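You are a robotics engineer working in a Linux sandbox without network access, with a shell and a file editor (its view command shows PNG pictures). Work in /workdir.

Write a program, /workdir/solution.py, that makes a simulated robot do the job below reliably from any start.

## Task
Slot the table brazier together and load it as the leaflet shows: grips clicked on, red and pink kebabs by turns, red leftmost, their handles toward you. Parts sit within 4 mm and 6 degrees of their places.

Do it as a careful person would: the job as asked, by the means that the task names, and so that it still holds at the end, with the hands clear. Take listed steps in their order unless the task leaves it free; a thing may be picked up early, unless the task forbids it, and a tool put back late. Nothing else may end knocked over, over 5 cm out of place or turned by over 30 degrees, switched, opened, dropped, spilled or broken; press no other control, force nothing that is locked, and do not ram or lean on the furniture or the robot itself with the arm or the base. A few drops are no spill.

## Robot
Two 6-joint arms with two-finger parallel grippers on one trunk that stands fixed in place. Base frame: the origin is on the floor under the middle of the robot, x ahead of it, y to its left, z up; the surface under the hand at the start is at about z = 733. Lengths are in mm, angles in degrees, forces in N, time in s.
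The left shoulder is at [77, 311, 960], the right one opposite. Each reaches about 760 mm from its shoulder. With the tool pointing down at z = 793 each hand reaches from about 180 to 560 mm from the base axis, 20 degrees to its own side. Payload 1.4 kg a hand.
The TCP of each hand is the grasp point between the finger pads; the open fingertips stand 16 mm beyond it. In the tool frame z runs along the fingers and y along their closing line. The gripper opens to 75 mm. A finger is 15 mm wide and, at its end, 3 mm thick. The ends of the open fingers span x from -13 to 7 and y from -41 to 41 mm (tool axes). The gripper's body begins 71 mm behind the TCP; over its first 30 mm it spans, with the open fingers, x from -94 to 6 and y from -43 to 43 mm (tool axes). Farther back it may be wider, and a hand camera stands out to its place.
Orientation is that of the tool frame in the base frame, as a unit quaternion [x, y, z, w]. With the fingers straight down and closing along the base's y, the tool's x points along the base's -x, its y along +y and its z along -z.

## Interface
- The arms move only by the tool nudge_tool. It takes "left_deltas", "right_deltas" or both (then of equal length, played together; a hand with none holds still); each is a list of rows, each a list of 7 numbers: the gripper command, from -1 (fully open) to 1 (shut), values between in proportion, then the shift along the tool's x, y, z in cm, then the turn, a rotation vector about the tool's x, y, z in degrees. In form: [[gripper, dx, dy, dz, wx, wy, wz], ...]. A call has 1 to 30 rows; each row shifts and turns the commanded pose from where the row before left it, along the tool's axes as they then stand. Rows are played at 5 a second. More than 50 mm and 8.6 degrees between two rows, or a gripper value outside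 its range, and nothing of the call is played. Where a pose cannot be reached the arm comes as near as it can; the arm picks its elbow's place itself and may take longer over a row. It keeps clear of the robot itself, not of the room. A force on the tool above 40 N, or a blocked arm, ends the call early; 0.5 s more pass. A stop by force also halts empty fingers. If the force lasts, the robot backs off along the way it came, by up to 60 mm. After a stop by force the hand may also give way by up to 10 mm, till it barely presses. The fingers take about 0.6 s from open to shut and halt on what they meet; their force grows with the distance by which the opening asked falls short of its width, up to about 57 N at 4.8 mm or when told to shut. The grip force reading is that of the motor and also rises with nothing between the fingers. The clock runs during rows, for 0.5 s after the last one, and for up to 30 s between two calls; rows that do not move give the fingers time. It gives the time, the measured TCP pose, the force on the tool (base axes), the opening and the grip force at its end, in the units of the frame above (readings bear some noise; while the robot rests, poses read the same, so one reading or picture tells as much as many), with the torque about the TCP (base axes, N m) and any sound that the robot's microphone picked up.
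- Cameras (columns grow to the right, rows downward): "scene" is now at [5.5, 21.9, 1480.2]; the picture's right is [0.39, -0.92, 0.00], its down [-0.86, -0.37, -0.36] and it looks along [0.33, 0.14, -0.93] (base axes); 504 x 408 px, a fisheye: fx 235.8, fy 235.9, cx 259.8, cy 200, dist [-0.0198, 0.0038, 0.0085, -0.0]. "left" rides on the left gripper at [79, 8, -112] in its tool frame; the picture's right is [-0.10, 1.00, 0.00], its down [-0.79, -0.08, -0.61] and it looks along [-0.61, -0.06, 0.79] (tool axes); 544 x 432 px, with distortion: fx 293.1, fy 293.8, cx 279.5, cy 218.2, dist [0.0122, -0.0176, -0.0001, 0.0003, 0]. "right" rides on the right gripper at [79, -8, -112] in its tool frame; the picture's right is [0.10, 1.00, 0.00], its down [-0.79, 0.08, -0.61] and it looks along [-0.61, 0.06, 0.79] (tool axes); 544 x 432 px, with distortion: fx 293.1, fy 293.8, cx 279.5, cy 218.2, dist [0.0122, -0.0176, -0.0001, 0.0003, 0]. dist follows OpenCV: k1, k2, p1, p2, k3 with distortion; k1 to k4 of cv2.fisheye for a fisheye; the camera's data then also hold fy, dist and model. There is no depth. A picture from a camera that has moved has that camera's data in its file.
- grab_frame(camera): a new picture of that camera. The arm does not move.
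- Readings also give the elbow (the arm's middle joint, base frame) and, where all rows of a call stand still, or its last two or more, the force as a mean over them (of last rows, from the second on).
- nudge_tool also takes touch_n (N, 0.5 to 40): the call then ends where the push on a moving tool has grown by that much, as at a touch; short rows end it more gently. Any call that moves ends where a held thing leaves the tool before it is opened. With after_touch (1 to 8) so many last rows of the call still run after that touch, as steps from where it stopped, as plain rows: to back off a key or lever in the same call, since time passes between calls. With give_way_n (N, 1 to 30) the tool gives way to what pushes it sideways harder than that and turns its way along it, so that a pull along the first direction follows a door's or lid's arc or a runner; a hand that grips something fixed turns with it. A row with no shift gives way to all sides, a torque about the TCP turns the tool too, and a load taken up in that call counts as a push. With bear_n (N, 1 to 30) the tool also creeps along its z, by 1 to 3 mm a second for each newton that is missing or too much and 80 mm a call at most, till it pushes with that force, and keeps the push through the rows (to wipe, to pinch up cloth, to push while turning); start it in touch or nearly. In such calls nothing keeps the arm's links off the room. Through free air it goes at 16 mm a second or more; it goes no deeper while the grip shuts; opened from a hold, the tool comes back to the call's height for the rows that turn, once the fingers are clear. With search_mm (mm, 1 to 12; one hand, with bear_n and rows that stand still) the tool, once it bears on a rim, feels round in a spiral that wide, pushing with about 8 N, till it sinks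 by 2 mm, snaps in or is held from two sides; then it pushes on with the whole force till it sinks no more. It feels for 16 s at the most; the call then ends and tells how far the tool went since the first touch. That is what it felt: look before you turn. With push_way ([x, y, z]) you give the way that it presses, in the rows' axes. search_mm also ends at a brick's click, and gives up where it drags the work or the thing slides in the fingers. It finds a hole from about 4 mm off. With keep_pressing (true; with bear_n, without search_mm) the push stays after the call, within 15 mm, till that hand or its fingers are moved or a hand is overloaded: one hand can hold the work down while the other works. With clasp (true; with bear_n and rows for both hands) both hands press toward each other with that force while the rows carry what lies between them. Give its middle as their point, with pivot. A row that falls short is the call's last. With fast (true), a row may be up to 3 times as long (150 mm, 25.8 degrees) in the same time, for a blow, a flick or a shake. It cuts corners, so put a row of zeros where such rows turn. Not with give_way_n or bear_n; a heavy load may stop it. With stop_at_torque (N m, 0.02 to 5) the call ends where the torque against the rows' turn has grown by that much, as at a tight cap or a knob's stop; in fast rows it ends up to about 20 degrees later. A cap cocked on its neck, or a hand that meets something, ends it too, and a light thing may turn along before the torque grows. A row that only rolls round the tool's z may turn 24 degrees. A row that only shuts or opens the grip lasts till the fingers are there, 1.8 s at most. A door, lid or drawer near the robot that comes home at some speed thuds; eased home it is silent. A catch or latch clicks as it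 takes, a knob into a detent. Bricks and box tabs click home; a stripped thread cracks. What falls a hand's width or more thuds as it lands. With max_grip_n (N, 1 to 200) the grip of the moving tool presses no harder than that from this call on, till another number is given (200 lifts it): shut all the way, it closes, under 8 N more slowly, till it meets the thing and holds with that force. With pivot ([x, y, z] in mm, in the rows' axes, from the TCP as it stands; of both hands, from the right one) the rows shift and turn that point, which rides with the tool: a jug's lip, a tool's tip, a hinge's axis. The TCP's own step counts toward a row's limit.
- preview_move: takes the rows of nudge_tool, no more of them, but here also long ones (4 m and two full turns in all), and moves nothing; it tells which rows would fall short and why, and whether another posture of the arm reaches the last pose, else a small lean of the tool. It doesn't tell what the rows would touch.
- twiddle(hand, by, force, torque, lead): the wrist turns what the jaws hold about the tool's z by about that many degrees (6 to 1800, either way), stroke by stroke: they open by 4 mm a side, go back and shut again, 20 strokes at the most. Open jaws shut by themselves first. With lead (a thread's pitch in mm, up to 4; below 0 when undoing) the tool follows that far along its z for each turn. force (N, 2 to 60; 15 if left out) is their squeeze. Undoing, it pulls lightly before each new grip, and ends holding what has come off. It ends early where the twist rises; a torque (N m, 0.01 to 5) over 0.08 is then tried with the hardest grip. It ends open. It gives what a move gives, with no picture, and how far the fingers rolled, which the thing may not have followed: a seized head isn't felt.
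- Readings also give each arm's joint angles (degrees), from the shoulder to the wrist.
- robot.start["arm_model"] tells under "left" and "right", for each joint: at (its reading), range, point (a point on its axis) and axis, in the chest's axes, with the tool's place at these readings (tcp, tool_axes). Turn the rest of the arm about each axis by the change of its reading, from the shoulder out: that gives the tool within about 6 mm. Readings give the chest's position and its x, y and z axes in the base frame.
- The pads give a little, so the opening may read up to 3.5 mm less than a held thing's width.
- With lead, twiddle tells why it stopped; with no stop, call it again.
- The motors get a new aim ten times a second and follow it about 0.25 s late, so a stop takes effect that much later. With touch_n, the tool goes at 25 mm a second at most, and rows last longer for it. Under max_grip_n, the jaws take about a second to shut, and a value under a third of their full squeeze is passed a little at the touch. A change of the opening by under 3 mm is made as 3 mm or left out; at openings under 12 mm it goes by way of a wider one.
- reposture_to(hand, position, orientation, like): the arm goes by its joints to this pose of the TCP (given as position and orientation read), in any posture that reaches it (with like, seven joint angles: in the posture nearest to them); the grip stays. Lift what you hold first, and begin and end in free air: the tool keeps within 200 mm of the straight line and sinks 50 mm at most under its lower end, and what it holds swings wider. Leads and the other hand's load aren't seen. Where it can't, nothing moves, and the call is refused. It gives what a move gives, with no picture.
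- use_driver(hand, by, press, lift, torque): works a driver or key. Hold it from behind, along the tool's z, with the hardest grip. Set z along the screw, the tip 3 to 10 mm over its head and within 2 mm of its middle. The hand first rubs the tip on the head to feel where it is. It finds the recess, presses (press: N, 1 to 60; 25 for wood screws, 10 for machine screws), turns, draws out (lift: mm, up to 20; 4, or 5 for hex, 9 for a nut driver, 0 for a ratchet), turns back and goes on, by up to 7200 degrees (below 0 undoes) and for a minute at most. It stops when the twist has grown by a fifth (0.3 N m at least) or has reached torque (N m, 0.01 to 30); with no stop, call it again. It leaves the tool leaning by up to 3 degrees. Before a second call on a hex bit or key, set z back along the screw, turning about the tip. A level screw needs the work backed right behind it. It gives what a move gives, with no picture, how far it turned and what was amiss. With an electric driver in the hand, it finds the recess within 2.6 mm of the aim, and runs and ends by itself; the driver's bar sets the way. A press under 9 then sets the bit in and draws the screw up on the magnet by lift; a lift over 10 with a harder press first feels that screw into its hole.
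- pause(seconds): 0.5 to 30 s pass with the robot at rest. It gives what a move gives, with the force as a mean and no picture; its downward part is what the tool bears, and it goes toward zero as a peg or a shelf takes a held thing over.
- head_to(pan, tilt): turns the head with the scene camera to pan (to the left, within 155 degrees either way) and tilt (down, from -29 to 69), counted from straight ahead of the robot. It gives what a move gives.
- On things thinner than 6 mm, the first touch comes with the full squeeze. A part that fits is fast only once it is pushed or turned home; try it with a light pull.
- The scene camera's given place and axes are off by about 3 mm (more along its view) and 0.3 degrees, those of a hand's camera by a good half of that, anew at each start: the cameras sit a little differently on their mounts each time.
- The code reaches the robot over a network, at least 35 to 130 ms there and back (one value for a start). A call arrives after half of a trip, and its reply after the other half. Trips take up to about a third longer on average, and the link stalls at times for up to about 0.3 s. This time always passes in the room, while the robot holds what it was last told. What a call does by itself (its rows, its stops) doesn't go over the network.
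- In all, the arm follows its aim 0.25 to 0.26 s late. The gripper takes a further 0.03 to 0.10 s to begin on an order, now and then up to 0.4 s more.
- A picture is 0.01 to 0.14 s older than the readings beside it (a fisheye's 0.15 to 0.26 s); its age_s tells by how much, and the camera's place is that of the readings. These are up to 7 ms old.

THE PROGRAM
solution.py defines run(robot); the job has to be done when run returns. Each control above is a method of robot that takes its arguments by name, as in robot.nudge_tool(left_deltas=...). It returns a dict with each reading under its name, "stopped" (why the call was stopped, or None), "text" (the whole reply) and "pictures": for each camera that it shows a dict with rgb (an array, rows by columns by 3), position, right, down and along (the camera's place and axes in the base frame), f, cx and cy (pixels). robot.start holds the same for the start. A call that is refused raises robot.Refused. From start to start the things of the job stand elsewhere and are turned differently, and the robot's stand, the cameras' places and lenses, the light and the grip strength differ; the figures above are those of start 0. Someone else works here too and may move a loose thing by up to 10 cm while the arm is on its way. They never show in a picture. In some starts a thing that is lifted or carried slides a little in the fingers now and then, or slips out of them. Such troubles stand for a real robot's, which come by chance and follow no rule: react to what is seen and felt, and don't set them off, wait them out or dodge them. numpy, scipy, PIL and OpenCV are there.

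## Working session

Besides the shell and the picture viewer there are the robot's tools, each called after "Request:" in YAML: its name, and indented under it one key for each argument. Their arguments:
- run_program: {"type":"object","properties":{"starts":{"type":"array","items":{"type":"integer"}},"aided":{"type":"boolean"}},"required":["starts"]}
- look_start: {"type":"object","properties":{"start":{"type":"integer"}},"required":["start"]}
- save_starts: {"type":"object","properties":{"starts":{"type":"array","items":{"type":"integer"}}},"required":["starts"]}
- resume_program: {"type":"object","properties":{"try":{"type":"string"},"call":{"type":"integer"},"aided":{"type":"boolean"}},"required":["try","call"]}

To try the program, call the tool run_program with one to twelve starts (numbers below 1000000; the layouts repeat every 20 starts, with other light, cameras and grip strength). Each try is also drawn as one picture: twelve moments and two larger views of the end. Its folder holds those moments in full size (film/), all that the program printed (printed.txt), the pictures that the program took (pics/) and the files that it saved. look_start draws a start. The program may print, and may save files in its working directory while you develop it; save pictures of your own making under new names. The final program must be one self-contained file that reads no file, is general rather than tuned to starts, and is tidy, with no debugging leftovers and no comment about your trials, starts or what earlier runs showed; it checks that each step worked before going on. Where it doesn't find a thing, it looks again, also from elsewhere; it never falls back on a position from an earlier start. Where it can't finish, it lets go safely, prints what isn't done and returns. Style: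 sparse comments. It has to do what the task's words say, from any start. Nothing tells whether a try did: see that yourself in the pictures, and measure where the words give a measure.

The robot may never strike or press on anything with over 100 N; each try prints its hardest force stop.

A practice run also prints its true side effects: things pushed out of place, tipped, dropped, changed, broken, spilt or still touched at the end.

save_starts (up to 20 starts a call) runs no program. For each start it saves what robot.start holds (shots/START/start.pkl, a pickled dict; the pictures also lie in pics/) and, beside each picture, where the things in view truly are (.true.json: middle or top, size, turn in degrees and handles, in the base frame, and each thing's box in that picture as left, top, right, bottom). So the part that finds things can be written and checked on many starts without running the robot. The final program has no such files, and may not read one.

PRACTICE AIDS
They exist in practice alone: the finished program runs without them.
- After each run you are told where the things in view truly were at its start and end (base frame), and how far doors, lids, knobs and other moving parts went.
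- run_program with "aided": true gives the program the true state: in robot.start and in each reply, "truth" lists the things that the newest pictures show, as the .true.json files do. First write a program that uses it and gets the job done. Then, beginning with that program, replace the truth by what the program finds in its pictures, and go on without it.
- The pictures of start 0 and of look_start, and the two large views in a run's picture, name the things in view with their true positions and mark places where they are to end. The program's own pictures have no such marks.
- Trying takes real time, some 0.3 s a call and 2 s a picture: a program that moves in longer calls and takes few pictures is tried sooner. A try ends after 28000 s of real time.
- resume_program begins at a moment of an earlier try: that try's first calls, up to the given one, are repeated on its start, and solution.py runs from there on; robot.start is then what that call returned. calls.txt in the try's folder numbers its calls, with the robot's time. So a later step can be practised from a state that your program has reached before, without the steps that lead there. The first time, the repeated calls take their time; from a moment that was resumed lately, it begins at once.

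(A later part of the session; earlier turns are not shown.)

```bash
cd /workdir && wc -l src/*.py dev/*.py solution.py && cat solution.py && cat src/a_geometry.py src/b_shapes.py
```

```text
   160 src/a_geometry.py
   247 src/b_shapes.py
   175 src/c_belief.py
   251 src/d_vision.py
   269 src/e_search.py
   277 src/f_motion.py
   232 src/g_looking.py
   148 src/h_grasps.py
   223 src/i_handling.py
   356 src/j_job.py
    27 dev/bench.py
    13 dev/bfail.py
    11 dev/col.py
    34 dev/draw.py
    16 dev/driver_resume.py
     8 dev/ed.py
    43 dev/exp_plate1.py
    38 dev/fing.py
    68 dev/hook.py
   104 dev/lib0.py
    12 dev/lock.py
    29 dev/mock.py
    17 dev/mont.py
    16 dev/plan2d.py
    17 dev/reach.py
    22 dev/rec.py
    42 dev/rect.py
    12 dev/refine.py
    18 dev/reg.py
    13 dev/resid.py
    16 dev/room.py
    13 dev/scenes.py
    19 dev/servo.py
    83 dev/sfm.py
    53 dev/sfm2.py
    47 dev/sfm3.py
    28 dev/sfm4.py
    27 dev/sfm5.py
    22 dev/sfm6.py
    12 dev/show.py
    47 dev/sino.py
    35 dev/t1.py
    16 dev/t10.py
     9 dev/t11.py
    18 dev/t12.py
    21 dev/t13.py
    13 dev/t14.py
    10 dev/t15.py
     7 dev/t16.py
    23 dev/t17.py
    11 dev/t18.py
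     9 dev/t19.py
    24 dev/t2.py
    13 dev/t20.py
    17 dev/t21.py
    18 dev/t22.py
    30 dev/t3.py
    13 dev/t4.py
    15 dev/t5.py
    38 dev/t6.py
    17 dev/t7.py
    12 dev/t8.py
    36 dev/t9.py
    22 dev/top.py
     7 dev/v1.py
    32 dev/zoom.py
    13 solution.py
  3744 total
import sys; sys.path[:0]=['/workdir/src','/workdir/dev']
import traceback
from j_job import *
from hook import *
notes(); watch(Watcher)
def run(robot):
    R=Job(Recorder(robot)); B=R.belief; tr=robot.start['truth']
    try:
        B.floor=TALLEST
        for h in HANDS: R.park(h)
        R.search(); log('ERR',errs(B,tr),R.missing())
        checkpoint(R,'found'); pickle.dump(R.shots,open('shots.pk','wb'))
    except Exception: log(traceback.format_exc())
"""Assembles the table brazier and loads it. Lengths are in mm; poses are 4x4 matrices in the base frame."""
import contextlib
import copy
import functools
import itertools
from types import SimpleNamespace

import cv2
import numpy as np
from scipy.sparse import coo_matrix
from scipy.sparse.csgraph import dijkstra
from scipy.spatial import ConvexHull
from scipy.spatial.transform import Rotation

TABLE = 733.0
HANDS = ("left", "right")
SIDE = {"left": 1, "right": -1}
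OTHER = {"left": "right", "right": "left"}
DEG = np.pi / 180
UP = np.array([0.0, 0.0, 1.0])


# ---------------------------------------------------------------- geometry

def norm(v):
    return np.linalg.norm(v, axis=-1)


def unit(v):
    v = np.asarray(v, float)
    return v / np.maximum(norm(v), 1e-9)[..., None]


def shift(x=0.0, y=0.0, z=0.0):
    p = np.stack(np.broadcast_arrays(x, y, z), -1)
    T = np.tile(np.eye(4), p.shape[:-1] + (1, 1))
    T[..., :3, 3] = p
    return T


def turn(axis, degrees):
    angle = np.asarray(degrees, float) * DEG
    i, j = {"x": (1, 2), "y": (2, 0), "z": (0, 1)}[axis]
    T = np.tile(np.eye(4), angle.shape + (1, 1))
    T[..., i, i] = T[..., j, j] = np.cos(angle)
    T[..., j, i] = np.sin(angle)
    T[..., i, j] = -np.sin(angle)
    return T


def frame(x, y, z, origin=(0, 0, 0)):
    T = np.eye(4)
    T[:3] = np.column_stack([x, y, z, origin])
    return T


def inv(T):
    out = np.array(T)
    out[..., :3, :3] = np.swapaxes(T[..., :3, :3], -1, -2)
    out[..., :3, 3] = -np.einsum("...ji,...j->...i", T[..., :3, :3], T[..., :3, 3])
    return out


def carry(T, points):
    """Points (n, 3) moved by one pose or by a stack of poses."""
    return np.asarray(points, float) @ np.swapaxes(T[..., :3, :3], -1, -2) + T[..., None, :3, 3]


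def from_vector(v):
    """Pose from a shift and a rotation vector in degrees."""
    v = np.asarray(v, float)
    T = shift(v[..., 0], v[..., 1], v[..., 2])
    T[..., :3, :3] = Rotation.from_rotvec(v[..., 3:] * DEG).as_matrix()
    return T


def to_vector(T):
    return np.concatenate([T[..., :3, 3], Rotation.from_matrix(T[..., :3, :3]).as_rotvec() / DEG], -1)


def gap(A, B):
    """Distance and angle between two poses."""
    v = to_vector(inv(A) @ B)
    return norm(v[..., :3]), norm(v[..., 3:])


def adjoint(T):
    """Takes a small motion given in frame T to the frame that T is given in."""
    R, p = T[:3, :3], T[:3, 3]
    return np.block([[R, DEG * np.cross(p, R.T).T], [np.zeros((3, 3)), R]])


def heading(T):
    return np.arctan2(T[..., 1, 0], T[..., 0, 0]) / DEG


def wrap(degrees, period=360):
    return (degrees + period / 2) % period - period / 2


def grid(*values):
    return [g.ravel() for g in np.meshgrid(*values, indexing="ij")]


# ---------------------------------------------------------------- arm

LIMITS = np.array([[-148, -88, -80, -88, -88, -118], [148, 118, 85, 88, 88, 118]], float)
UPPER_ARM, FOREARM, WRIST, HAND = 264.0, (245.0, 60.0), 74.0, (44.0, 166.3)
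LINKS = [("z", None), ("y", shift(20)), ("y", shift(z=UPPER_ARM)), ("y", shift(FOREARM[0], 0, FOREARM[1])),
         ("z", shift(WRIST)), ("x", shift())]
FLANGE = turn("y", 90) @ shift(HAND[0], 0, HAND[1])
DOWN = turn("y", 180)


def shoulder(hand):
    return np.array([60.0, 300.0 * SIDE[hand], 960.0])


def chain(hand, joints):
    """Frames of the six joints, then of the tool."""
    T, frames = shift(*shoulder(hand)), []
    for k, (axis, link) in enumerate(LINKS):
        T = (T if link is None else T @ link) @ turn(axis, joints[..., k])
        frames.append(T)
    return frames + [T @ FLANGE]


def forward(hand, joints):
    return chain(hand, joints)[-1]


def backward(hand, T):
    """Joint angles for tool poses, and how much farther the arm could stretch."""
    F = T @ inv(FLANGE)
    w = F[..., :3, 3] - shoulder(hand)
    pan = np.arctan2(w[..., 1], w[..., 0]) / DEG
    M = turn("z", -pan) @ F
    pitch = np.arctan2(-M[..., 2, 0], M[..., 0, 0])
    r = np.hypot(w[..., 0], w[..., 1]) - 20 - WRIST * np.cos(pitch)
    z = w[..., 2] + WRIST * np.sin(pitch)
    fore = np.hypot(*FOREARM)
    cosine = (r * r + z * z - UPPER_ARM ** 2 - fore ** 2) / (2 * UPPER_ARM * fore)
    bend = np.arccos(np.clip(cosine, -1, 1))
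    lift = np.arctan2(r, z) - np.arctan2(fore * np.sin(bend), UPPER_ARM + fore * np.cos(bend))
    elbow = bend - np.arctan2(*FOREARM)
    joints = np.stack([pan * DEG, lift, elbow, pitch - lift - elbow, np.arcsin(np.clip(M[..., 1, 0], -1, 1)),
                       np.arctan2(-M[..., 1, 2], M[..., 1, 1])], -1) / DEG
    return joints, UPPER_ARM + fore - np.hypot(r, z)


ARM_RADII = np.array([55, 55, 55, 50, 48, 45, 42, 40, 38, 36])


def arm_spheres(hand, tools):
    """Centres of the balls that cover an arm."""
    frames = chain(hand, backward(hand, tools)[0])
    o = [f[..., :3, 3] for f in frames]
    motor = o[4] + 75 * frames[4][..., :3, 2]
    return np.stack([(2 * o[1] + o[2]) / 3, (o[1] + 2 * o[2]) / 3, o[2], (3 * o[2] + o[3]) / 4, (o[2] + o[3]) / 2,
                     (o[2] + 3 * o[3]) / 4, o[3], (o[3] + o[4]) / 2, o[4], motor], -2)
from a_geometry import *  # DEV


# ---------------------------------------------------------------- shapes

# Log brightness, log red/green and log green/blue, relative to the table top.
WOOD, DARK, BROWN, RED, PINK, WHITE, ANY = range(7)
COLOURS = np.array([[0, 0, 0], [-0.8, -0.18, -0.33], [-0.4, 0.11, -0.04], [-0.45, 0.5, -0.3], [0.15, 0.05, -0.26],
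                    [0.12, -0.18, -0.27], [0, 0, 0]])
UPRIGHT = turn("x", 90)
LENGTHWISE = frame((0, 1, 0), (0, 0, 1), (1, 0, 0))


class Shape:
    """Convex solids, for collisions and hiding, and the edges that a camera can see."""

    def __init__(self):
        self.solids, self.lines, self.slack = [], [], 0.35

    def solid(self, points, colour):
        self.solids.append((np.asarray(points, float), colour))

    def block(self, xs, ys, zs, colour, edges=False):
        self.solid(list(itertools.product(xs, ys, zs)), colour)
        if edges:
            self.prism([(xs[0], ys[0]), (xs[1], ys[0]), (xs[1], ys[1]), (xs[0], ys[1])], zs, colour)

    def line(self, a, b, normals, colour, widths=(99, 99)):
        self.lines.append((np.array(a, float), np.array(b, float), unit(normals), widths, colour, self.slack))

    def prism(self, outline, span, colour, at=np.eye(4), solid=False, ends=(0, 1), face=99, creases=True):
        """Edges of an outline, drawn out along z of `at`. The material lies to the left of the outline."""
        a = np.array(outline, float)
        loops = [carry(at, np.c_[a, np.full(len(a), z)]) for z in span]
        step = np.roll(loops[0], -1, 0) - loops[0]
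        axis, depth = at[:3, 2], span[1] - span[0]
        out = unit(np.cross(step, axis))
        for i in range(len(a)):
            for end in ends:
                self.line(loops[end][i], loops[end][i] + step[i], (out[i], axis * (2 * end - 1)), colour,
                          (depth, face))
            if depth > 6:
                self.line(loops[0][i], loops[1][i], (out[i - 1], out[i]), colour,
                          norm(step[[i - 1, i]]) * creases)
        if solid:
            self.solid(np.vstack(loops), colour)

    def finish(self, spacing=12.0):
        self.hulls = [hull(points.tobytes(), spacing) for points, _ in self.solids]
        self.planes = np.vstack([planes for planes, _ in self.hulls])
        self.counts = np.array([len(planes) for planes, _ in self.hulls])
        self.colours = np.array([colour for _, colour in self.solids])
        self.skin = np.vstack([skin for _, skin in self.hulls])
        self.corners = np.vstack([points for points, _ in self.solids])
        self.middle = (self.corners.min(0) + self.corners.max(0)) / 2
        self.radius = norm(self.corners - self.middle).max()
        rows = []
        for k, (a, b, normals, widths, colour, slack) in enumerate(self.lines):
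            length = norm(b - a)
            n = int(np.clip(length / 3, 1, 6 + length / 10))
            rows += [np.r_[a + (b - a) * (i + 0.75) / (n + 0.5), (b - a) / length, normals.ravel(), widths,
                           length / n, colour, k + slack / 10] for i in range(n)]
        self.samples = np.array(rows).reshape(-1, 17)
        return self


@functools.lru_cache(maxsize=4000)
def hull(raw, spacing):
    """Face planes of a convex solid, and points spread over its edges and faces."""
    points = np.frombuffer(raw).reshape(-1, 3)
    convex = ConvexHull(points)
    planes = convex.equations[np.unique(convex.equations.round(3), axis=0, return_index=True)[1]]
    skin = [points]
    pairs = {tuple(sorted(pair)) for face in convex.simplices for pair in itertools.combinations(face, 2)}
    for i, j in sorted(pairs):
        faces = (np.abs(points[[i, j]] @ planes[:, :3].T + planes[:, 3]) < 0.05).all(0).sum()
        n = int(norm(points[i] - points[j]) / (spacing if faces > 1 else 2 * spacing))
        skin.append(np.linspace(points[i], points[j], n + 2)[1:-1])
    skin = np.vstack(skin)
    extra = skin[len(points):]
    extra = extra[np.unique((extra / (0.6 * spacing)).round(), axis=0, return_index=True)[1]]
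    return planes, np.vstack([points, extra])


def mirrored(half):
    return half + [(-x, z) for x, z in half[::-1]]


def rounded(x, y, r):
    quarter = [(x - r + r * np.cos(t * DEG), y - r + r * np.sin(t * DEG)) for t in (0, 30, 60, 90)]
    return mirrored([(a, -b) for a, b in quarter[::-1]] + quarter)


def circle(r, n, x=0.0, y=0.0, phase=0.0):
    t = (phase + np.arange(n) * 360 / n) * DEG
    return np.c_[x + r * np.cos(t), y + r * np.sin(t)]


FLOOR, END_X, SIDE_Y, LEDGE, TAB_TOP, SIDE_RISE, NOTCH = 9.0, 122.0, 65.0, 35.0, 125.0, 30.0, 67.0
NOTCHES = (-95, -57, -19, 19, 57, 95)


def base_shape():
    s = Shape()
    s.block((-148, 148), (-100.5, 100.5), (4, FLOOR), DARK)
    s.prism(rounded(150, 102.5, 10), (12, 17.3), DARK, ends=(1,), face=0)
    for a in (1, -1):
        s.block((-144, 144), sorted((a * 98.5, a * 102.5)), (5.5, 17.3), DARK)
        s.block(sorted((a * 146, a * 150)), (-96, 96), (5.5, 17.3), DARK)
        for b in (1, -1):
            x0, x1 = a * END_X - 8, a * END_X + 8
            s.block((x0, x1), sorted((b * 70, b * 97)), (FLOOR, 29), ANY)
            for x, out in ((x0, -1), (x1, 1)):
                s.line((x, b * 70, 29), (x, b * 97, 29), ((out, 0, 0), UP), ANY, (25, 4))
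            s.line((x0, b * 97, 29), (x1, b * 97, 29), ((0, b, 0), UP), ANY, (25, 4))
    s.slack = 1.3
    s.prism(rounded(150, 102.5, 10), (10, 15), DARK, ends=(0,))
    return s.finish(20)


def end_plate_shape():
    s = Shape()
    s.prism(mirrored([(90, 0), (90, 91), (86, 95), (70, 95), (67, 92), (67, 60), (63, 60), (63, 92), (60, 95),
                      (15, 95), (15, 121), (11, TAB_TOP)]), (-1.5, 1.5), DARK, UPRIGHT)
    for xs, zs in [((-90, 90), (0, 60)), ((-63, 63), (60, 95)), ((67, 90), (60, 95)), ((-90, -67), (60, 95)),
                   ((-15, 15), (95, TAB_TOP))]:
        s.block(xs, (-1.5, 1.5), zs, DARK)
    s.block((-45, 45), (-16, 16), (LEDGE - 4, LEDGE), DARK, edges=True)
    return s.finish()


def side_plate_shape():
    s = Shape()
    half = [(117, 0), (120, 3), (120, 30), (124, 30), (124, 3), (127, 0), (140, 0), (140, 71), (136, 75)]
    for x in NOTCHES[:2:-1]:
        half += [(x + 9, 75), (x + 6, NOTCH), (x - 6, NOTCH), (x - 9, 75)]
    s.prism(mirrored(half), (-1.5, 1.5), ANY, UPRIGHT)
    for x in range(-90, 91, 30):
        s.prism(circle(4.5, 8, x, 28)[::-1], (-1.5, 1.5), ANY, UPRIGHT)
    for xs, zs in [((-120, 120), (0, 30)), ((124, 140), (0, 30)), ((-140, -124), (0, 30)), ((-140, 140), (30, NOTCH))]:
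        s.block(xs, (-1.5, 1.5), zs, ANY)
    for a, b in zip((-148,) + NOTCHES, NOTCHES + (148,)):
        s.block((a + 8, b - 8), (-1.5, 1.5), (NOTCH, 75), ANY)
    return s.finish()


def grate_shape():
    s = Shape()
    s.prism(mirrored([(114.5, -59), (114.5, 59)]), (0, 4), DARK, face=7)
    bars = np.linspace(-55.5, 55.5, 9)
    for y in bars:
        s.block((-114.5, 114.5), (y - 3.5, y + 3.5), (0, 4), DARK)
    for x in (-110.5, 0, 110.5):
        s.block((x - 4, x + 4), (-59, 59), (0, 4), DARK)
    for a in (1, -1):
        x0, x1 = sorted((a * 4, a * 106.5))
        for y0, y1 in zip(bars[:-1] + 3.5, bars[1:] - 3.5):
            s.prism([(x0, y0), (x0, y1), (x1, y1), (x1, y0)], (0, 4), DARK, face=7)
        for y in (-24, 24):
            s.block(sorted((a * 37, a * 99)), (y - 2, y + 2), (4, 12), DARK)
    s.block((-3, 3), (-14, 14), (4, 32), DARK, edges=True)
    return s.finish(20)


def briquette_shape():
    s = Shape()
    s.prism(circle(18, 6), (-43, 43), DARK, LENGTHWISE, solid=True)
    return s.finish()


def grip_shape():
    s = Shape()
    s.prism(mirrored([(29.6, 0.4), (29.6, 25.6)]), (-6.1, 6.1), BROWN, UPRIGHT, solid=True)
    return s.finish(8)


def kebab_shape(meat):
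    s = Shape()
    s.block((-159.6, -96), (-7.3, 7.3), (-5.3, 5.3), BROWN, edges=True)
    for xs in ((-96, -48), (48, 89.5)):
        s.block(xs, (-4.8, 4.8), (-1, 1), ANY, edges=True)
    s.slack = 1.3
    s.prism(circle(13.4, 10), (-52, 52), meat, LENGTHWISE, solid=True, ends=(), face=0, creases=False)
    return s.finish()


def tray_shape():
    s = Shape()
    s.block((-142, 142), (-149, 149), (0, 4), WHITE)
    s.slack = 1.2
    s.prism(rounded(144, 151, 14), (3, 10), WHITE, face=0)
    for a in (1, -1):
        s.block((-138, 138), sorted((a * 147, a * 151)), (0, 11), WHITE)
        s.block(sorted((a * 140, a * 144)), (-145, 145), (0, 11), WHITE)
    return s.finish(30)


RACK_PITCH, RACK_FLOOR = 55.0, 6.0


def rack_shape():
    s = Shape()
    for x in (-40, 40):
        s.block((x - 9, x + 9), (-28, 3 * RACK_PITCH + 28), (0, RACK_FLOOR), ANY)
        for k in range(4):
            s.block((x - 9, x + 9), (k * RACK_PITCH - 11, k * RACK_PITCH + 11), (RACK_FLOOR, 22), ANY)
    return s.finish(30)


def leaflet_shape():
    s = Shape()
    s.prism(mirrored([(210, 0), (210, 306)]), (-5, 0), WHITE, turn("x", 59), solid=True, ends=(1,))
    s.solid([(x, y, z) for x in (-210, 210) for y, z in ((5, 0), (160, 0), (160, 250))], WHITE)
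    return s.finish(60)


SHAPES = dict(base=base_shape(), end_plate=end_plate_shape(), side_plate=side_plate_shape(), grate=grate_shape(),
              briquette=briquette_shape(), grip=grip_shape(), red_kebab=kebab_shape(RED),
              pink_kebab=kebab_shape(PINK), tray=tray_shape(), rack=rack_shape(), leaflet=leaflet_shape())

# Corners of the finger on the +y side, with its pad at y = 0.
FINGER_OUTER = np.array([[6.4, 2.2, 16], [6.2, 6.9, -9.7], [7.3, 18.5, -41.5], [7.8, 22.1, -51.7]])
FINGER_BACK = np.array([[-5.2, 0, 15.8], [-17.6, 0, 1.6], [-33.4, 1.2, -14.5]])


@functools.lru_cache(maxsize=200)
def hand_shape(hand, opening):
    s = Shape()
    for a in (1, -1):
        def moved(points):
            return (np.array(points, float) + (0, opening / 2, 0)) * (1, a, 1)
        s.solid(moved([(x, y, z) for z, thick, back in ((16, 3, -5.5), (-10, 6.5, -33))
                       for x in (6.5, back) for y in (0, thick)]), DARK)
        s.solid(moved([(x, y, z) for z, thick, back in ((-10, 6.5, -33), (-53, 23, -80))
                       for x in (6.5, back) for y in (0, thick)]), DARK)
        s.solid(moved(list(itertools.product((-94, 6.5), (-35 if a == SIDE[hand] else 2, 23), (-70, -53)))), DARK)
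        for p, q in zip(FINGER_OUTER, FINGER_OUTER[1:]):
            s.line(*moved([p, q]), ((1, 0, 0), (0, a, 0.2)), DARK)
        for p, q in zip(FINGER_BACK, FINGER_BACK[1:]):
            s.line(*moved([p, q]), ((0, -a, 0), (-0.7, 0, 0.7)), DARK)
    s.block((-94, 10), (-43, 43), (-82, -68), DARK)
    s.block((-94, -73), (-20, 20), (-103, -82), DARK)
    s.solid([(x, y, z) for x, y in circle(31, 8, -44) for z in (-195, -82)], DARK)
    s.body = len(s.solids)
    s.block((73, 99), (8 * SIDE[hand] - 13, 8 * SIDE[hand] + 13), (-132, -106), DARK)
    s.block((-15, 73), (-8, 8), (-145, -125), DARK)
    return s.finish(10)
```

```bash
cd /workdir && cat src/j_job.py
```

```text
from i_handling import *  # DEV


# ---------------------------------------------------------------- job

def stage(kind, spots, rise, entry, play, turns=(0, 180), snap=0.0):
    """One picture of the leaflet. The spots are in the frame of the base, whose x points to the robot's left.
    A part comes in from `rise` above its spot, meets its guides at `entry` and is left with some `play`."""
    return SimpleNamespace(**locals())


def notches(xs):
    return [shift(x, 0, FLOOR + SIDE_RISE + NOTCH + 1) @ turn("z", -90) for x in xs]


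STAGES = [
    stage("end_plate", [shift(x, 0, FLOOR) @ turn("z", 90) for x in (END_X, -END_X)], 55, 20,
          (0.6, 0.5, 0.6, 1, 0.2, 0.3)),
    stage("side_plate", [shift(0, y, FLOOR + SIDE_RISE) for y in (SIDE_Y, -SIDE_Y)], 88, 65,
          (0.7, 0.7, 0.6, 1, 0.2, 0.3)),
    stage("grate", [shift(0, 0, FLOOR + LEDGE)], 100, 70, (9, 9, 0.6, 0.2, 0.2, 9)),
    stage("briquette", [shift(x, 0, FLOOR + LEDGE + 19.6) for x in (68, -68)], 90, 8, (9, 9, 0.7, 2, 0.5, 9)),
    stage("grip", [shift(x, 0, FLOOR + TAB_TOP - 16) @ turn("z", 90) for x in (END_X, -END_X)], 50, 16,
          (1, 1, 1, 2, 1, 1), snap=5),
    stage("red_kebab", notches(NOTCHES[::-2]), 45, 8, (9, 1, 0.7, 3, 0.5, 0.7), (0,)),
    stage("pink_kebab", notches(NOTCHES[-2::-2]), 45, 8, (9, 1, 0.7, 3, 0.5, 0.7), (0,))]
PASSING, GIVE_UP = 6.0, 7
SET_DOWN = ("grate", "briquette", "grip")
TROUBLES = (Setback, ArithmeticError, LookupError, ValueError)


def reach_cost(belief, bases):
    """How awkward the far side plate, the hardest part to reach, is for each pose of the base."""
    choices = grasps("side_plate")
    seats = bases @ shift(0, -SIDE_Y * np.sign(heading(bases)), FLOOR + SIDE_RISE)
    tools = seats[:, None] @ choices.pose
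    return np.min([awkwardness(belief, hand, tools, shift(z=STAGES[1].rise) @ tools) + choices.cost + extra
                   for hand, extra in (("left", 0), ("right", 1))], (0, 2))


def floor_room(belief, names, points):
    """Distance of points on the table from the footprints of the named things."""
    free = np.ones((800, 500), np.uint8)
    for name in names:
        for corners, _ in belief.shape(name).solids:
            pixels = carry(belief.pose(name), corners)[:, :2] / 2 + (0, 400)
            cv2.fillConvexPoly(free, cv2.convexHull(pixels.round().astype(np.int32)), 0)
    signed = cv2.distanceTransform(free, cv2.DIST_L2, 5) - cv2.distanceTransform(1 - free, cv2.DIST_L2, 5)
    return 2 * sample(signed, points[..., :2] / 2 + (0, 400))


def plan_slide(belief, leeway):
    """Poses that slide the base past its neighbours till it lies across, with all its seats in reach."""
    start = belief.pose("base")
    askew = abs(wrap(heading(start) - 90, 180))
    if askew < 18 and reach_cost(belief, start[None])[0] < 3 + leeway:
        return []
    axes = span(120, 8), span(128, 8), span(110 if askew > 40 else 20 + 5 * round(askew / 5), 5)
    dx, dy, angle = grid(*axes)
    poses = shift(dx, dy) @ start @ turn("z", angle)
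    ring = np.array(rounded(150, 102.5, 10))
    outline = np.vstack([np.linspace(a, b, int(norm(a - b) / 14) + 1, False) for a, b in zip(ring, np.roll(ring, 1, 0))])
    outlines = carry(poses, np.c_[outline, 0 * outline[:, 0]])
    room = floor_room(belief, set(belief.things) - {"base"}, outlines).min(1)
    crowding = np.minimum(np.exp((14 - room) / 5), 1e4)
    cramping = np.minimum(np.exp((25 - floor_room(belief, belief.named("briquette", "grip"), outlines).min(1)) / 7), 50)
    index = np.arange(len(poses)).reshape([len(axis) for axis in axes])
    edges = []
    for step in list(itertools.product((-1, 0, 1), repeat=3))[14:]:
        a, b = (index[tuple(slice(max(s * k, 0), n + min(s * k, 0)) for k, n in zip(step, index.shape))].ravel()
                for s in (1, -1))
        edges.append((norm(np.array(step) * (8, 8, 12)) * (1 + (crowding[a] + crowding[b]) / 4), a, b))
    weight, a, b = np.concatenate(edges, 1)
    graph = coo_matrix((weight, (a.astype(int), b.astype(int))), (len(poses),) * 2)
    cost, before = dijkstra(graph, False, len(poses) // 2, return_predecessors=True)
    askew = np.abs(wrap(heading(poses) - 90, 180))
    cost += np.where(askew < 14, 60 * (crowding + cramping) + 2 * askew, np.inf)
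    goals = np.argsort(cost + 4 * np.maximum(poses[:, 0, 3] - 510, 0))[:500]
    route = [goals[np.argmin(cost[goals] + 40 * reach_cost(belief, poses[goals]) ** 2)]]
    while before[route[-1]] >= 0:
        route.append(before[route[-1]])
    note("slide", poses[route[0]][:2, 3], heading(poses[route[0]]), room[route[::-1]].round())  # DEV
    return list(poses[route[-2::-1]])


class Job(Handler):
    """Works through the leaflet."""

    def __init__(self, robot):
        super().__init__(robot)
        self.setbacks, self.slides = 0, 0

    def slide_base(self, route):
        """Pinches the rim of the base and slides it along the first part of the route."""
        B, choices, route = self.belief, grasps("base"), route[:9]
        costs = np.array([[rate(B, hand, "base", T, choices) for T in [B.pose("base")] + route]
                          for hand in HANDS]).max(1) + choices.cost
        move = to_vector(inv(B.pose("base")) @ route[-1])
        push = unit(np.r_[move[:2], 130 * move[5] * DEG])
        costs += np.abs(130 * push[2] - choices.pose[:, 0, 3] * push[1] + choices.pose[:, 1, 3] * push[0]) / 50
        if not np.isfinite(costs.min()):
            if len(route) == 1:
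                raise Setback("no hold on the base")
            return self.slide_base(route[:len(route) // 2])
        k, best = np.unravel_index(costs.argmin(), costs.shape)
        hand, g = HANDS[k], choices[best]
        self.seize(hand, "base", g)
        local = inv(B.pose("base")) @ B.pose(hand)
        try:
            for T in route:
                if self.glide(hand, T @ local, 45):
                    raise Setback("the base is stuck")
            self.settle(hand, T @ local, 1.5, 5)
            note("slid", to_vector(inv(T) @ B.pose("base")), self.trim[hand])  # DEV
        finally:
            self.let_go(hand, "base")
            T = B.pose("base")
            B.put("base", "base", shift(*T[:2, 3], TABLE) @ turn("z", heading(T)), [5, 5, 0.4, 0.1, 0.1, 2.5])
        self.glide(hand, shift(z=60) @ B.pose(hand))
        self.confirm("base", hand, "scene")

    def places(self, stage):
        """The ways in which a part may sit in the first free spot of a stage."""
        facing = turn("z", 0 if heading(self.belief.pose("base")) > 0 else 180)
        taken = [place.spot for place in self.placed.values()]
        free = [k for k in range(len(stage.spots)) if (stage.kind, k) not in taken]
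        return [SimpleNamespace(stage=stage, pose=facing @ stage.spots[k] @ turn("z", angle), spot=(stage.kind, k))
                for k in free[:1] for angle in stage.turns]

    def seat_costs(self, hand, name, places, choices, least=2.5):
        B, costs = self.belief, np.full((len(places), len(choices)), np.inf)
        usable = np.isin(choices.style, ("flat", "edge", "askew"))
        held = choices[usable]
        held.pose = held.held
        for row, place in zip(costs, places * int(usable.any())):
            row[usable] = rate(B, hand, name, B.pose("base") @ place.pose, held, place.stage.rise, least)
        return costs

    def onward_costs(self, name, places):
        """For each hand and grasp: the cost of seating the thing, and of doing so or else passing it on."""
        choices = grasps(self.belief.things[name].kind)
        direct = {hand: np.where(choices.style == "tilt", 2 * PASSING, self.seat_costs(hand, name, places, choices).min(0))
                  for hand in HANDS}
        passed = {hand: np.where(choices.style == "flat", 2 * PASSING + direct[OTHER[hand]].min(), np.inf)
                  for hand in HANDS}
        return direct, {hand: np.where(choices.style == "askew", np.inf, np.minimum(direct[hand], passed[hand]))
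                        + choices.cost for hand in HANDS}

    def pick_costs(self, hand, name, T):
        """The grasps on a thing at T, and their costs. After setbacks chance has a say, so that others get tried."""
        choices = grasps_at(hand, self.belief.things[name].kind, T)
        chance = self.rng.uniform(0, 0.7 * self.setbacks, len(choices))
        return choices, rate(self.belief, hand, name, T, choices) + choices.cost + chance

    def choose(self, names, places):
        """The hand, thing and grasp that begin the easiest way to one of the places."""
        B, options, kind = self.belief, [], places[0].stage.kind
        direct, onward = self.onward_costs(names[0], places)
        for name, hand in itertools.product(names, HANDS):
            choices, first = self.pick_costs(hand, name, B.pose(name))
            first += burden(B, name, names)
            options += [(cost + seat, True, hand, name, g) for cost, seat, g in zip(first, direct[hand], choices)]
            options += [(cost + PASSING * (1 if "plate" in kind else 2), kind in SET_DOWN, hand, name, g)
                        for cost, g in zip(first, choices)]
        best, choice = np.inf, None
        for cost, final, hand, name, g in sorted(options, key=lambda option: option[0]):
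            if not final and cost + onward[OTHER[hand]].min() < best:
                cost += taking_costs(hand, g.opening, inv(g.held), grasps(kind), onward[OTHER[hand]]).min()
            elif not final:
                continue
            if cost < best:
                best, choice = cost, (hand, name, g)
        if choice is None:
            raise Setback(f"no way to take a {kind} to its place")
        note("choose", choice[:2], choice[2].style, to_vector(choice[2].pose), round(best, 1))  # DEV
        return choice

    def actual_grasp(self, hand, name):
        grasp = np.array([self.grasp[hand]], GRASP).view(np.recarray)
        grasp.held[0] = inv(self.belief.relative(name, hand)[0])
        return grasp

    def free_spots(self, hand, name):
        """Poses on free parts of the table in which the hand can leave the thing: a grip that was taken for it
        nearly upright, anything else as it lay before."""
        B, shape, g = self.belief, self.belief.shape(name), self.actual_grasp(hand, name)[0]
        spots = self.rng.uniform((B.front + shape.radius + 20, -250), (520, 300), (1500, 2))
        spots = spots[floor_room(B, set(B.things) - {name}, spots) > shape.radius + 25]
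        rest = shift(*-carry(self.origin[name], [shape.middle])[0]) @ self.origin[name]
        if g.style == "tilt":
            rest = turn("x", 12 * np.sign(g.held[1, 2]) * -1)
        poses = grounded(shape, shift(*spots.T) @ turn("z", self.rng.uniform(0, 360, len(spots))) @ rest)
        tools = poses @ g.held
        costs = awkwardness(B, hand, tools, shift(z=60) @ tools) + np.abs(spots[:, 1]) / 80
        costs += self.rng.uniform(0, 2, len(costs))
        roomy = (poses[k] for k in np.argsort(costs)[:150] if np.isfinite(costs[k])
                 and clearance(B, hand, tools[k], g.opening, (name, OTHER[hand]), {}, sink=20) > 9)
        return list(itertools.islice(roomy, 25))

    def relay(self, hand, name, places):
        """Sets the thing down where either hand can take it anew and reach its place."""
        direct, spots = self.onward_costs(name, places)[0], self.free_spots(hand, name)
        rests = [settled(self.belief.shape(name), T) for T in spots]
        costs = [min((self.pick_costs(h, name, T)[1] + direct[h]).min() for h in HANDS) for T in rests]
        if not np.isfinite(costs).any():
            raise Setback(f"no spot to leave {name} for the other hand")
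        note("relay", to_vector(spots[np.argmin(costs)]), np.round(costs, 1))  # DEV
        self.lower(hand, name, spots[np.argmin(costs)])

    def carry_on(self, hand, name, places):
        """Seats the held thing or, if this grasp can't, passes it on."""
        kind = places[0].stage.kind
        costs = self.seat_costs(hand, name, places, self.actual_grasp(hand, name), 0)[:, 0]
        note("put", name, hand, places[0].spot, costs.round(1))  # DEV
        if np.isfinite(costs.min()):
            self.put(hand, name, places[costs.argmin()])
        elif kind in SET_DOWN:
            self.relay(hand, name, places)
        else:
            self.hand_over(hand, name, grasps(kind), self.onward_costs(name, places)[1][OTHER[hand]])

    def at_hand(self, kind):
        """The parts of a kind that are still to be placed and whose poses are known well."""
        return [name for name in self.belief.named(kind) if name not in self.placed
                and (kind != "end_plate" or name in self.inspected)]

    def fetch(self, places):
        kind = places[0].stage.kind
        if not self.at_hand(kind):
            for name in set(self.belief.named(kind)) - set(self.placed):
                self.forget(name)
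            self.search(kind)
        if not self.at_hand(kind):
            raise Setback(f"no {kind} found")
        for name in sorted(set(self.at_hand(kind)) - self.inspected) * (kind == "grip"):
            self.inspect(name)
        self.pick(*self.choose(self.at_hand(kind), places))

    def reopen(self):
        """Counts the parts that do not sit in their places as not placed."""
        for name, place in list(self.placed.items()):
            misfit = self.misfit(name, place) if name in self.belief.things else np.full(6, 99)
            if norm(misfit[:3]) > 3.2 or norm(misfit[3:]) > 5:
                print(f"{name} does not sit right")
                del self.placed[name]

    def check(self):
        """Looks the finished brazier over from two sides."""
        B, shots = self.belief, []
        for name in self.placed:
            B.loosen(name, [0.7] * 6, shift(*centre(B, name)))
        points = carry(B.pose("base"), np.c_[rounded(140, 120, 40), [100] * 16])
        for _ in range(2):
            if self.glance(points, shots, (300, 400)):
                for name in B.named("grip", "red_kebab", "pink_kebab"):
                    found = track(B, self.view, name, self.slack(name))
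                    note("check", name, round(found.seen), round(found.quality, 2), self.misfit(name, self.placed[name]))  # DEV
                    if found.seen > 15 and found.quality < 0.4:
                        raise Lost(name)
        self.reopen()

    def step(self):
        """Makes the next move. Returns whether the job is done."""
        B = self.belief
        if "base" not in B.things or not self.calibrated:
            self.search(*COUNTS)
            return False
        self.reopen()
        holding = [(hand, name) for hand in HANDS for name in B.held(hand)]
        route = [] if self.placed or holding else plan_slide(B, 1.5 * self.slides)
        places = next(filter(None, map(self.places, STAGES)), None)
        if route:
            self.slides += 1
            self.slide_base(route)
        elif holding:
            self.carry_on(*holding[0], self.places(next(s for s in STAGES if s.kind == KINDS[holding[0][1]])))
        elif places:
            self.fetch(places)
        else:
            self.check()
            return not any(map(self.places, STAGES))
        return False

    def back_off(self):
        """Ends all pressing, notes what has slipped away and lifts low hands clear."""
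        B = self.belief
        for hand in HANDS:
            if B.pressing[hand]:
                self.bear(hand, 0.0)
            for name in B.held(hand) * (B.opening[hand] < max(1, self.grasp[hand].width - 8) if B.held(hand) else 0):
                print(f"{name} has slipped out of the fingers")
                self.forget(name)
                self.relax(hand)
            if not B.held(hand) and not self.asked[hand]:
                self.jaws(hand, B.opening[hand] + 16)
            if clearance(B, hand, B.pose(hand), ignore=[OTHER[hand]]) < 10:
                rising = shift(z=[50, 35, 20, 0]) @ B.pose(hand)
                self.glide(hand, rising[np.argmax(B.solve(hand, rising)[1] > 0)], 50)

    def recover(self, setback):
        """Looks at everything anew, and more closely at a thing that was lost from sight."""
        B, name, shots = self.belief, getattr(setback, "name", None), []
        self.back_off()
        self.search()
        if name not in B.things:
            return
        parent = B.things[name].parent
        if parent in HANDS:
            B.loosen(name, [8, 1, 8, 3, 20, 3], B.pose(parent))
            return self.confirm(name, "scene", parent)
        for _ in range(2):
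            if self.glance(carry(B.pose(name), B.shape(name).corners), shots, (250, 350)):
                found = track(B, self.view, name, ([10, 10, 6, 6, 6, 8], shift(*centre(B, name))))
                if shows(found) and found.quality > 0.65:
                    return
        if name != "base" or not self.placed:
            self.forget(name)

    def retire(self):
        """Sets down whatever is still held and takes the hands away."""
        B = self.belief
        for hand in HANDS:
            with contextlib.suppress(*TROUBLES):
                self.back_off()
            for name in B.held(hand):
                for T in self.free_spots(hand, name)[:3] + [self.origin[name]]:
                    with contextlib.suppress(*TROUBLES):
                        if B.held(hand):
                            self.lower(hand, name, T)
            with contextlib.suppress(*TROUBLES):
                self.park(hand)

    def work(self):
        setback, furthest = None, 0
        for _ in range(150):
            try:
                if setback:
                    self.recover(setback)
                setback = None
                if self.step():
                    break
            except TROUBLES as trouble:
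                note(__import__("traceback").format_exc())  # DEV
                print(f"setback: {trouble}")
                setback, self.setbacks = trouble, self.setbacks + 1
                if self.setbacks > GIVE_UP:
                    break
            if len(self.placed) > furthest:
                furthest, self.setbacks = len(self.placed), 0
        self.retire()
        left = [name for name, kind in KINDS.items() if name not in self.placed and any(s.kind == kind for s in STAGES)]
        print("not done: " + ", ".join(left) if left else "the brazier is assembled and loaded")


def run(robot):
    Job(robot).work()
```

```bash
cd /workdir && cat src/h_grasps.py
```

```text
from g_looking import *  # DEV


# ---------------------------------------------------------------- grasps

X_AXIS, Y_AXIS = np.eye(3)[:2]
GRASP = np.dtype([("pose", float, (4, 4)), ("held", float, (4, 4)), ("cost", float), ("give", float), ("push", float),
                  ("lift", float), ("width", float), ("opening", float), ("force", float), ("style", "U5")])
TIP_GAP = 1.5


def span(limit, step):
    return np.arange(-limit, limit + 1, step)


def pinches(points, closing, leans, bite, width, opening, give=0.0, cost=0.0, force=200, style="flat"):
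    """Tool poses on a thing. The fingertips reach `bite` past a point, or up to `give` less where the table is in
    the way, and lean from the thing's upright about the closing line."""
    rows = []
    for (k, point), y, lean in itertools.product(enumerate(points), (closing, -closing), leans):
        T = frame(np.cross(UP, y), y, -UP, point) @ turn("y", lean) @ shift(z=bite - 16)
        rows.append((T, T, cost + 0.5 * (k > 0), give, 0, 40, width, opening, force, style))
    return rows


def ledge_pinches():
    """Pinches on the ledge of a fallen end plate. Taken askew, the plate turns square to the pads as it lifts."""
    rows = []
    for face, sign, skew, lean in itertools.product((1, -1), (1, -1), span(60, 5), span(45, 15)):
        y, z = sign * UP, -face * Y_AXIS
        square = frame(np.cross(y, z), y, z, (0, face * 9.5, LEDGE - 2))
        T = square @ turn("x", skew) @ turn("y", lean)
        width = 4 * np.cos(skew * DEG) + 12.5 * abs(np.sin(skew * DEG))
        opening = 2 * round(max(width + 9, 19) / 2)
        tips = np.array(list(itertools.product((-5.5, 6.5), (-opening / 2 - 3, opening / 2 + 3), (16,))))
        depth = ((face * carry(T, tips)[:, 1]).min() - 2) / -(face * T[1, 2])
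        push = (opening - width) / 2 * abs(np.tan(skew * DEG)) + 2
        held = square @ turn("y", lean) @ shift(z=-10 - abs(skew) / 10)
        cost = 2 + (skew / 18) ** 2 + (lean / 40) ** 2
        rows.append((T @ shift(z=depth), held, cost, 0, push, 75, 4, opening, 200, "ledge"))
    return rows


def askew_pinches():
    """Pinches on the tab of an end plate that stands too far off for an upright hand."""
    rows = []
    for (square, *_), skew in itertools.product(pinches([(0, 0, 117)], Y_AXIS, span(30, 15), 8, 3, 24), (10, 17, 24)):
        rows += [(square @ shift(z=8) @ turn("x", a) @ shift(z=-8), square, 2 + skew / 4, 0, 0, 50, 3, 24, 200, "askew")
                 for a in (skew, -skew)]
    return rows


GRASPS = dict(
    base=pinches([(x, y, 14) for x in (0, 60, -60) for y in (101, -101)], Y_AXIS, span(20, 10), 3, 3, 22)
    + pinches([(x, 0, 14) for x in (148.5, -148.5)], X_AXIS, span(20, 10), 3, 3, 22),
    end_plate=pinches([(0, 0, 96), (35, 0, 80), (-35, 0, 80)], Y_AXIS, span(50, 10), 8, 3, 24)
    + ledge_pinches() + askew_pinches(),
    side_plate=pinches([(0, 0, 55), (38, 0, 55), (-38, 0, 55)], Y_AXIS, span(54, 9), 10, 3, 22),
    grate=pinches([(0, 0, 19)], X_AXIS, span(32, 8), 8, 6, 28),
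    briquette=[row for opening, cost in ((60, 0), (48, 0.8)) for row in pinches(
        [(0, 0, 0), (22, 0, 0), (-22, 0, 0)], Y_AXIS, span(60, 10), 3, 36, opening, 0, cost, 20, "edge")],
    grip=pinches([(0, 0, 16)], Y_AXIS, span(40, 10), 8, 13, 30)
    + pinches([(0, 0, 15)], X_AXIS, (-60, 45), 7, 60, 75, give=7, style="tilt")
    + pinches([(0, 0, 13)], X_AXIS, (-105, -90, 90, 105), 7, 60, 75, give=7, cost=12, style="ends"),
    red_kebab=pinches([(-112, 0, 0), (-135, 0, 0)], Y_AXIS, span(48, 8), 5, 15, 32, force=15))
GRASPS["pink_kebab"] = GRASPS["red_kebab"]


@functools.lru_cache
def sound_grasps(kind):
    choices = np.array(GRASPS[kind], GRASP).view(np.recarray)
    return choices[[inside(SHAPES[kind], carry(g.pose, hand_shape("left", g.opening).skin)).min() > 0.2 for g in choices]]


def grasps(kind):
    """The grasps in which the open hand keeps clear of the thing itself."""
    return sound_grasps(kind).copy()


def lowest(hand, tools, openings):
    """Height over the table of the open hand's lowest corner."""
    out = np.zeros(len(tools))
    for size in set(openings):
        out[openings == size] = carry(tools[openings == size], hand_shape(hand, size).corners)[..., 2].min(-1)
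    return out - TABLE


def grasps_at(hand, kind, T):
    """The grasps that the table leaves on a thing at T."""
    choices = grasps(kind)
    tools = T @ choices.pose
    back = np.maximum(TIP_GAP - lowest(hand, tools, choices.opening), 0) / np.maximum(-tools[:, 2, 2], 1e-3)
    choices.cost += np.where((back <= choices.give) & (tools[:, 2, 2] < -0.3), 0.2 * back, np.inf)
    choices.pose, choices.held = (poses @ shift(z=-np.minimum(back, choices.give)) for poses in (choices.pose, choices.held))
    return choices


def grounded(shape, T):
    return shift(z=TABLE - carry(T, shape.corners)[..., 2].min(-1)) @ T


def settled(shape, T):
    """The pose that a thing left nearly upright on the table rocks into."""
    return grounded(shape, shift(*T[:3, 3]) @ turn("z", heading(T)) if T[2, 2] > 0.9 else T)


def headroom(belief, name, T, tools):
    """The lift that brings the fingertips clear of the thing's top."""
    return carry(T, belief.shape(name).corners)[:, 2].max() - carry(tools, [(0, 0, 16)])[..., 0, 2] + 15


def awkwardness(belief, hand, tools, lifted, least=2.5):
    """Cost of working with the tool in these poses; infinite out of reach."""
    spare = np.minimum(belief.solve(hand, tools)[1], belief.solve(hand, lifted)[1])
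    tilt = np.arccos(np.clip(-tools[..., 2, 2], -1, 1)) / DEG
    return np.where(spare > least, (tilt / 40) ** 2 + 8 / np.maximum(spare, 1), np.inf)


def rate(belief, hand, name, T, choices, rise=0.0, least=2.5):
    """Cost of each grasp while the thing is at T; infinite where it cannot be done."""
    tools = T @ choices.pose
    lifted = shift(z=np.maximum(headroom(belief, name, T, tools), np.maximum(choices.lift, rise))) @ tools
    cost = awkwardness(belief, hand, tools @ shift(z=choices.push), lifted @ shift(z=choices.push), least)
    possible = np.isfinite(cost + choices.cost) & (lowest(hand, tools, choices.opening) > 0)
    cost[~possible] = np.inf
    for size in set(choices.opening[possible]):
        k = np.flatnonzero((choices.opening == size) & possible)
        room = clearance(belief, hand, np.array([tools[k], lifted[k]]), size, (name, OTHER[hand]), {}, 12, 12).min(0)
        cost[k] += np.where(room > least - 0.5, 0.2 * (12 - room), np.inf)
    return cost


def burden(belief, name, others):
    """Cost for other things that lie in the way of lifting this one."""
    lifted = carry(shift(z=np.arange(8, 60, 2.5)) @ belief.pose(name), belief.shape(name).skin)
    return min((distance_to(belief, set(others) - {name}, lifted, 5) < 0).sum() / 4, 20)


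def taking_costs(giver, opening, local, choices, costs):
    """Adds to the costs of the other hand's grasps for nearness to a hand that holds the thing at `local`."""
    costs = np.array(costs)
    for size in set(choices.opening[np.isfinite(costs)]):
        k = np.flatnonzero((choices.opening == size) & np.isfinite(costs))
        tools = local @ choices.pose[k] @ shift(z=[[0], [-25], [-50]])
        points = carry(tools, hand_shape(OTHER[giver], size).skin)
        apart = inside(hand_shape(giver, opening), points).min((0, 2))
        costs[k] += np.where(apart > 6, 20 / np.maximum(apart, 1), np.inf)
    return costs
```

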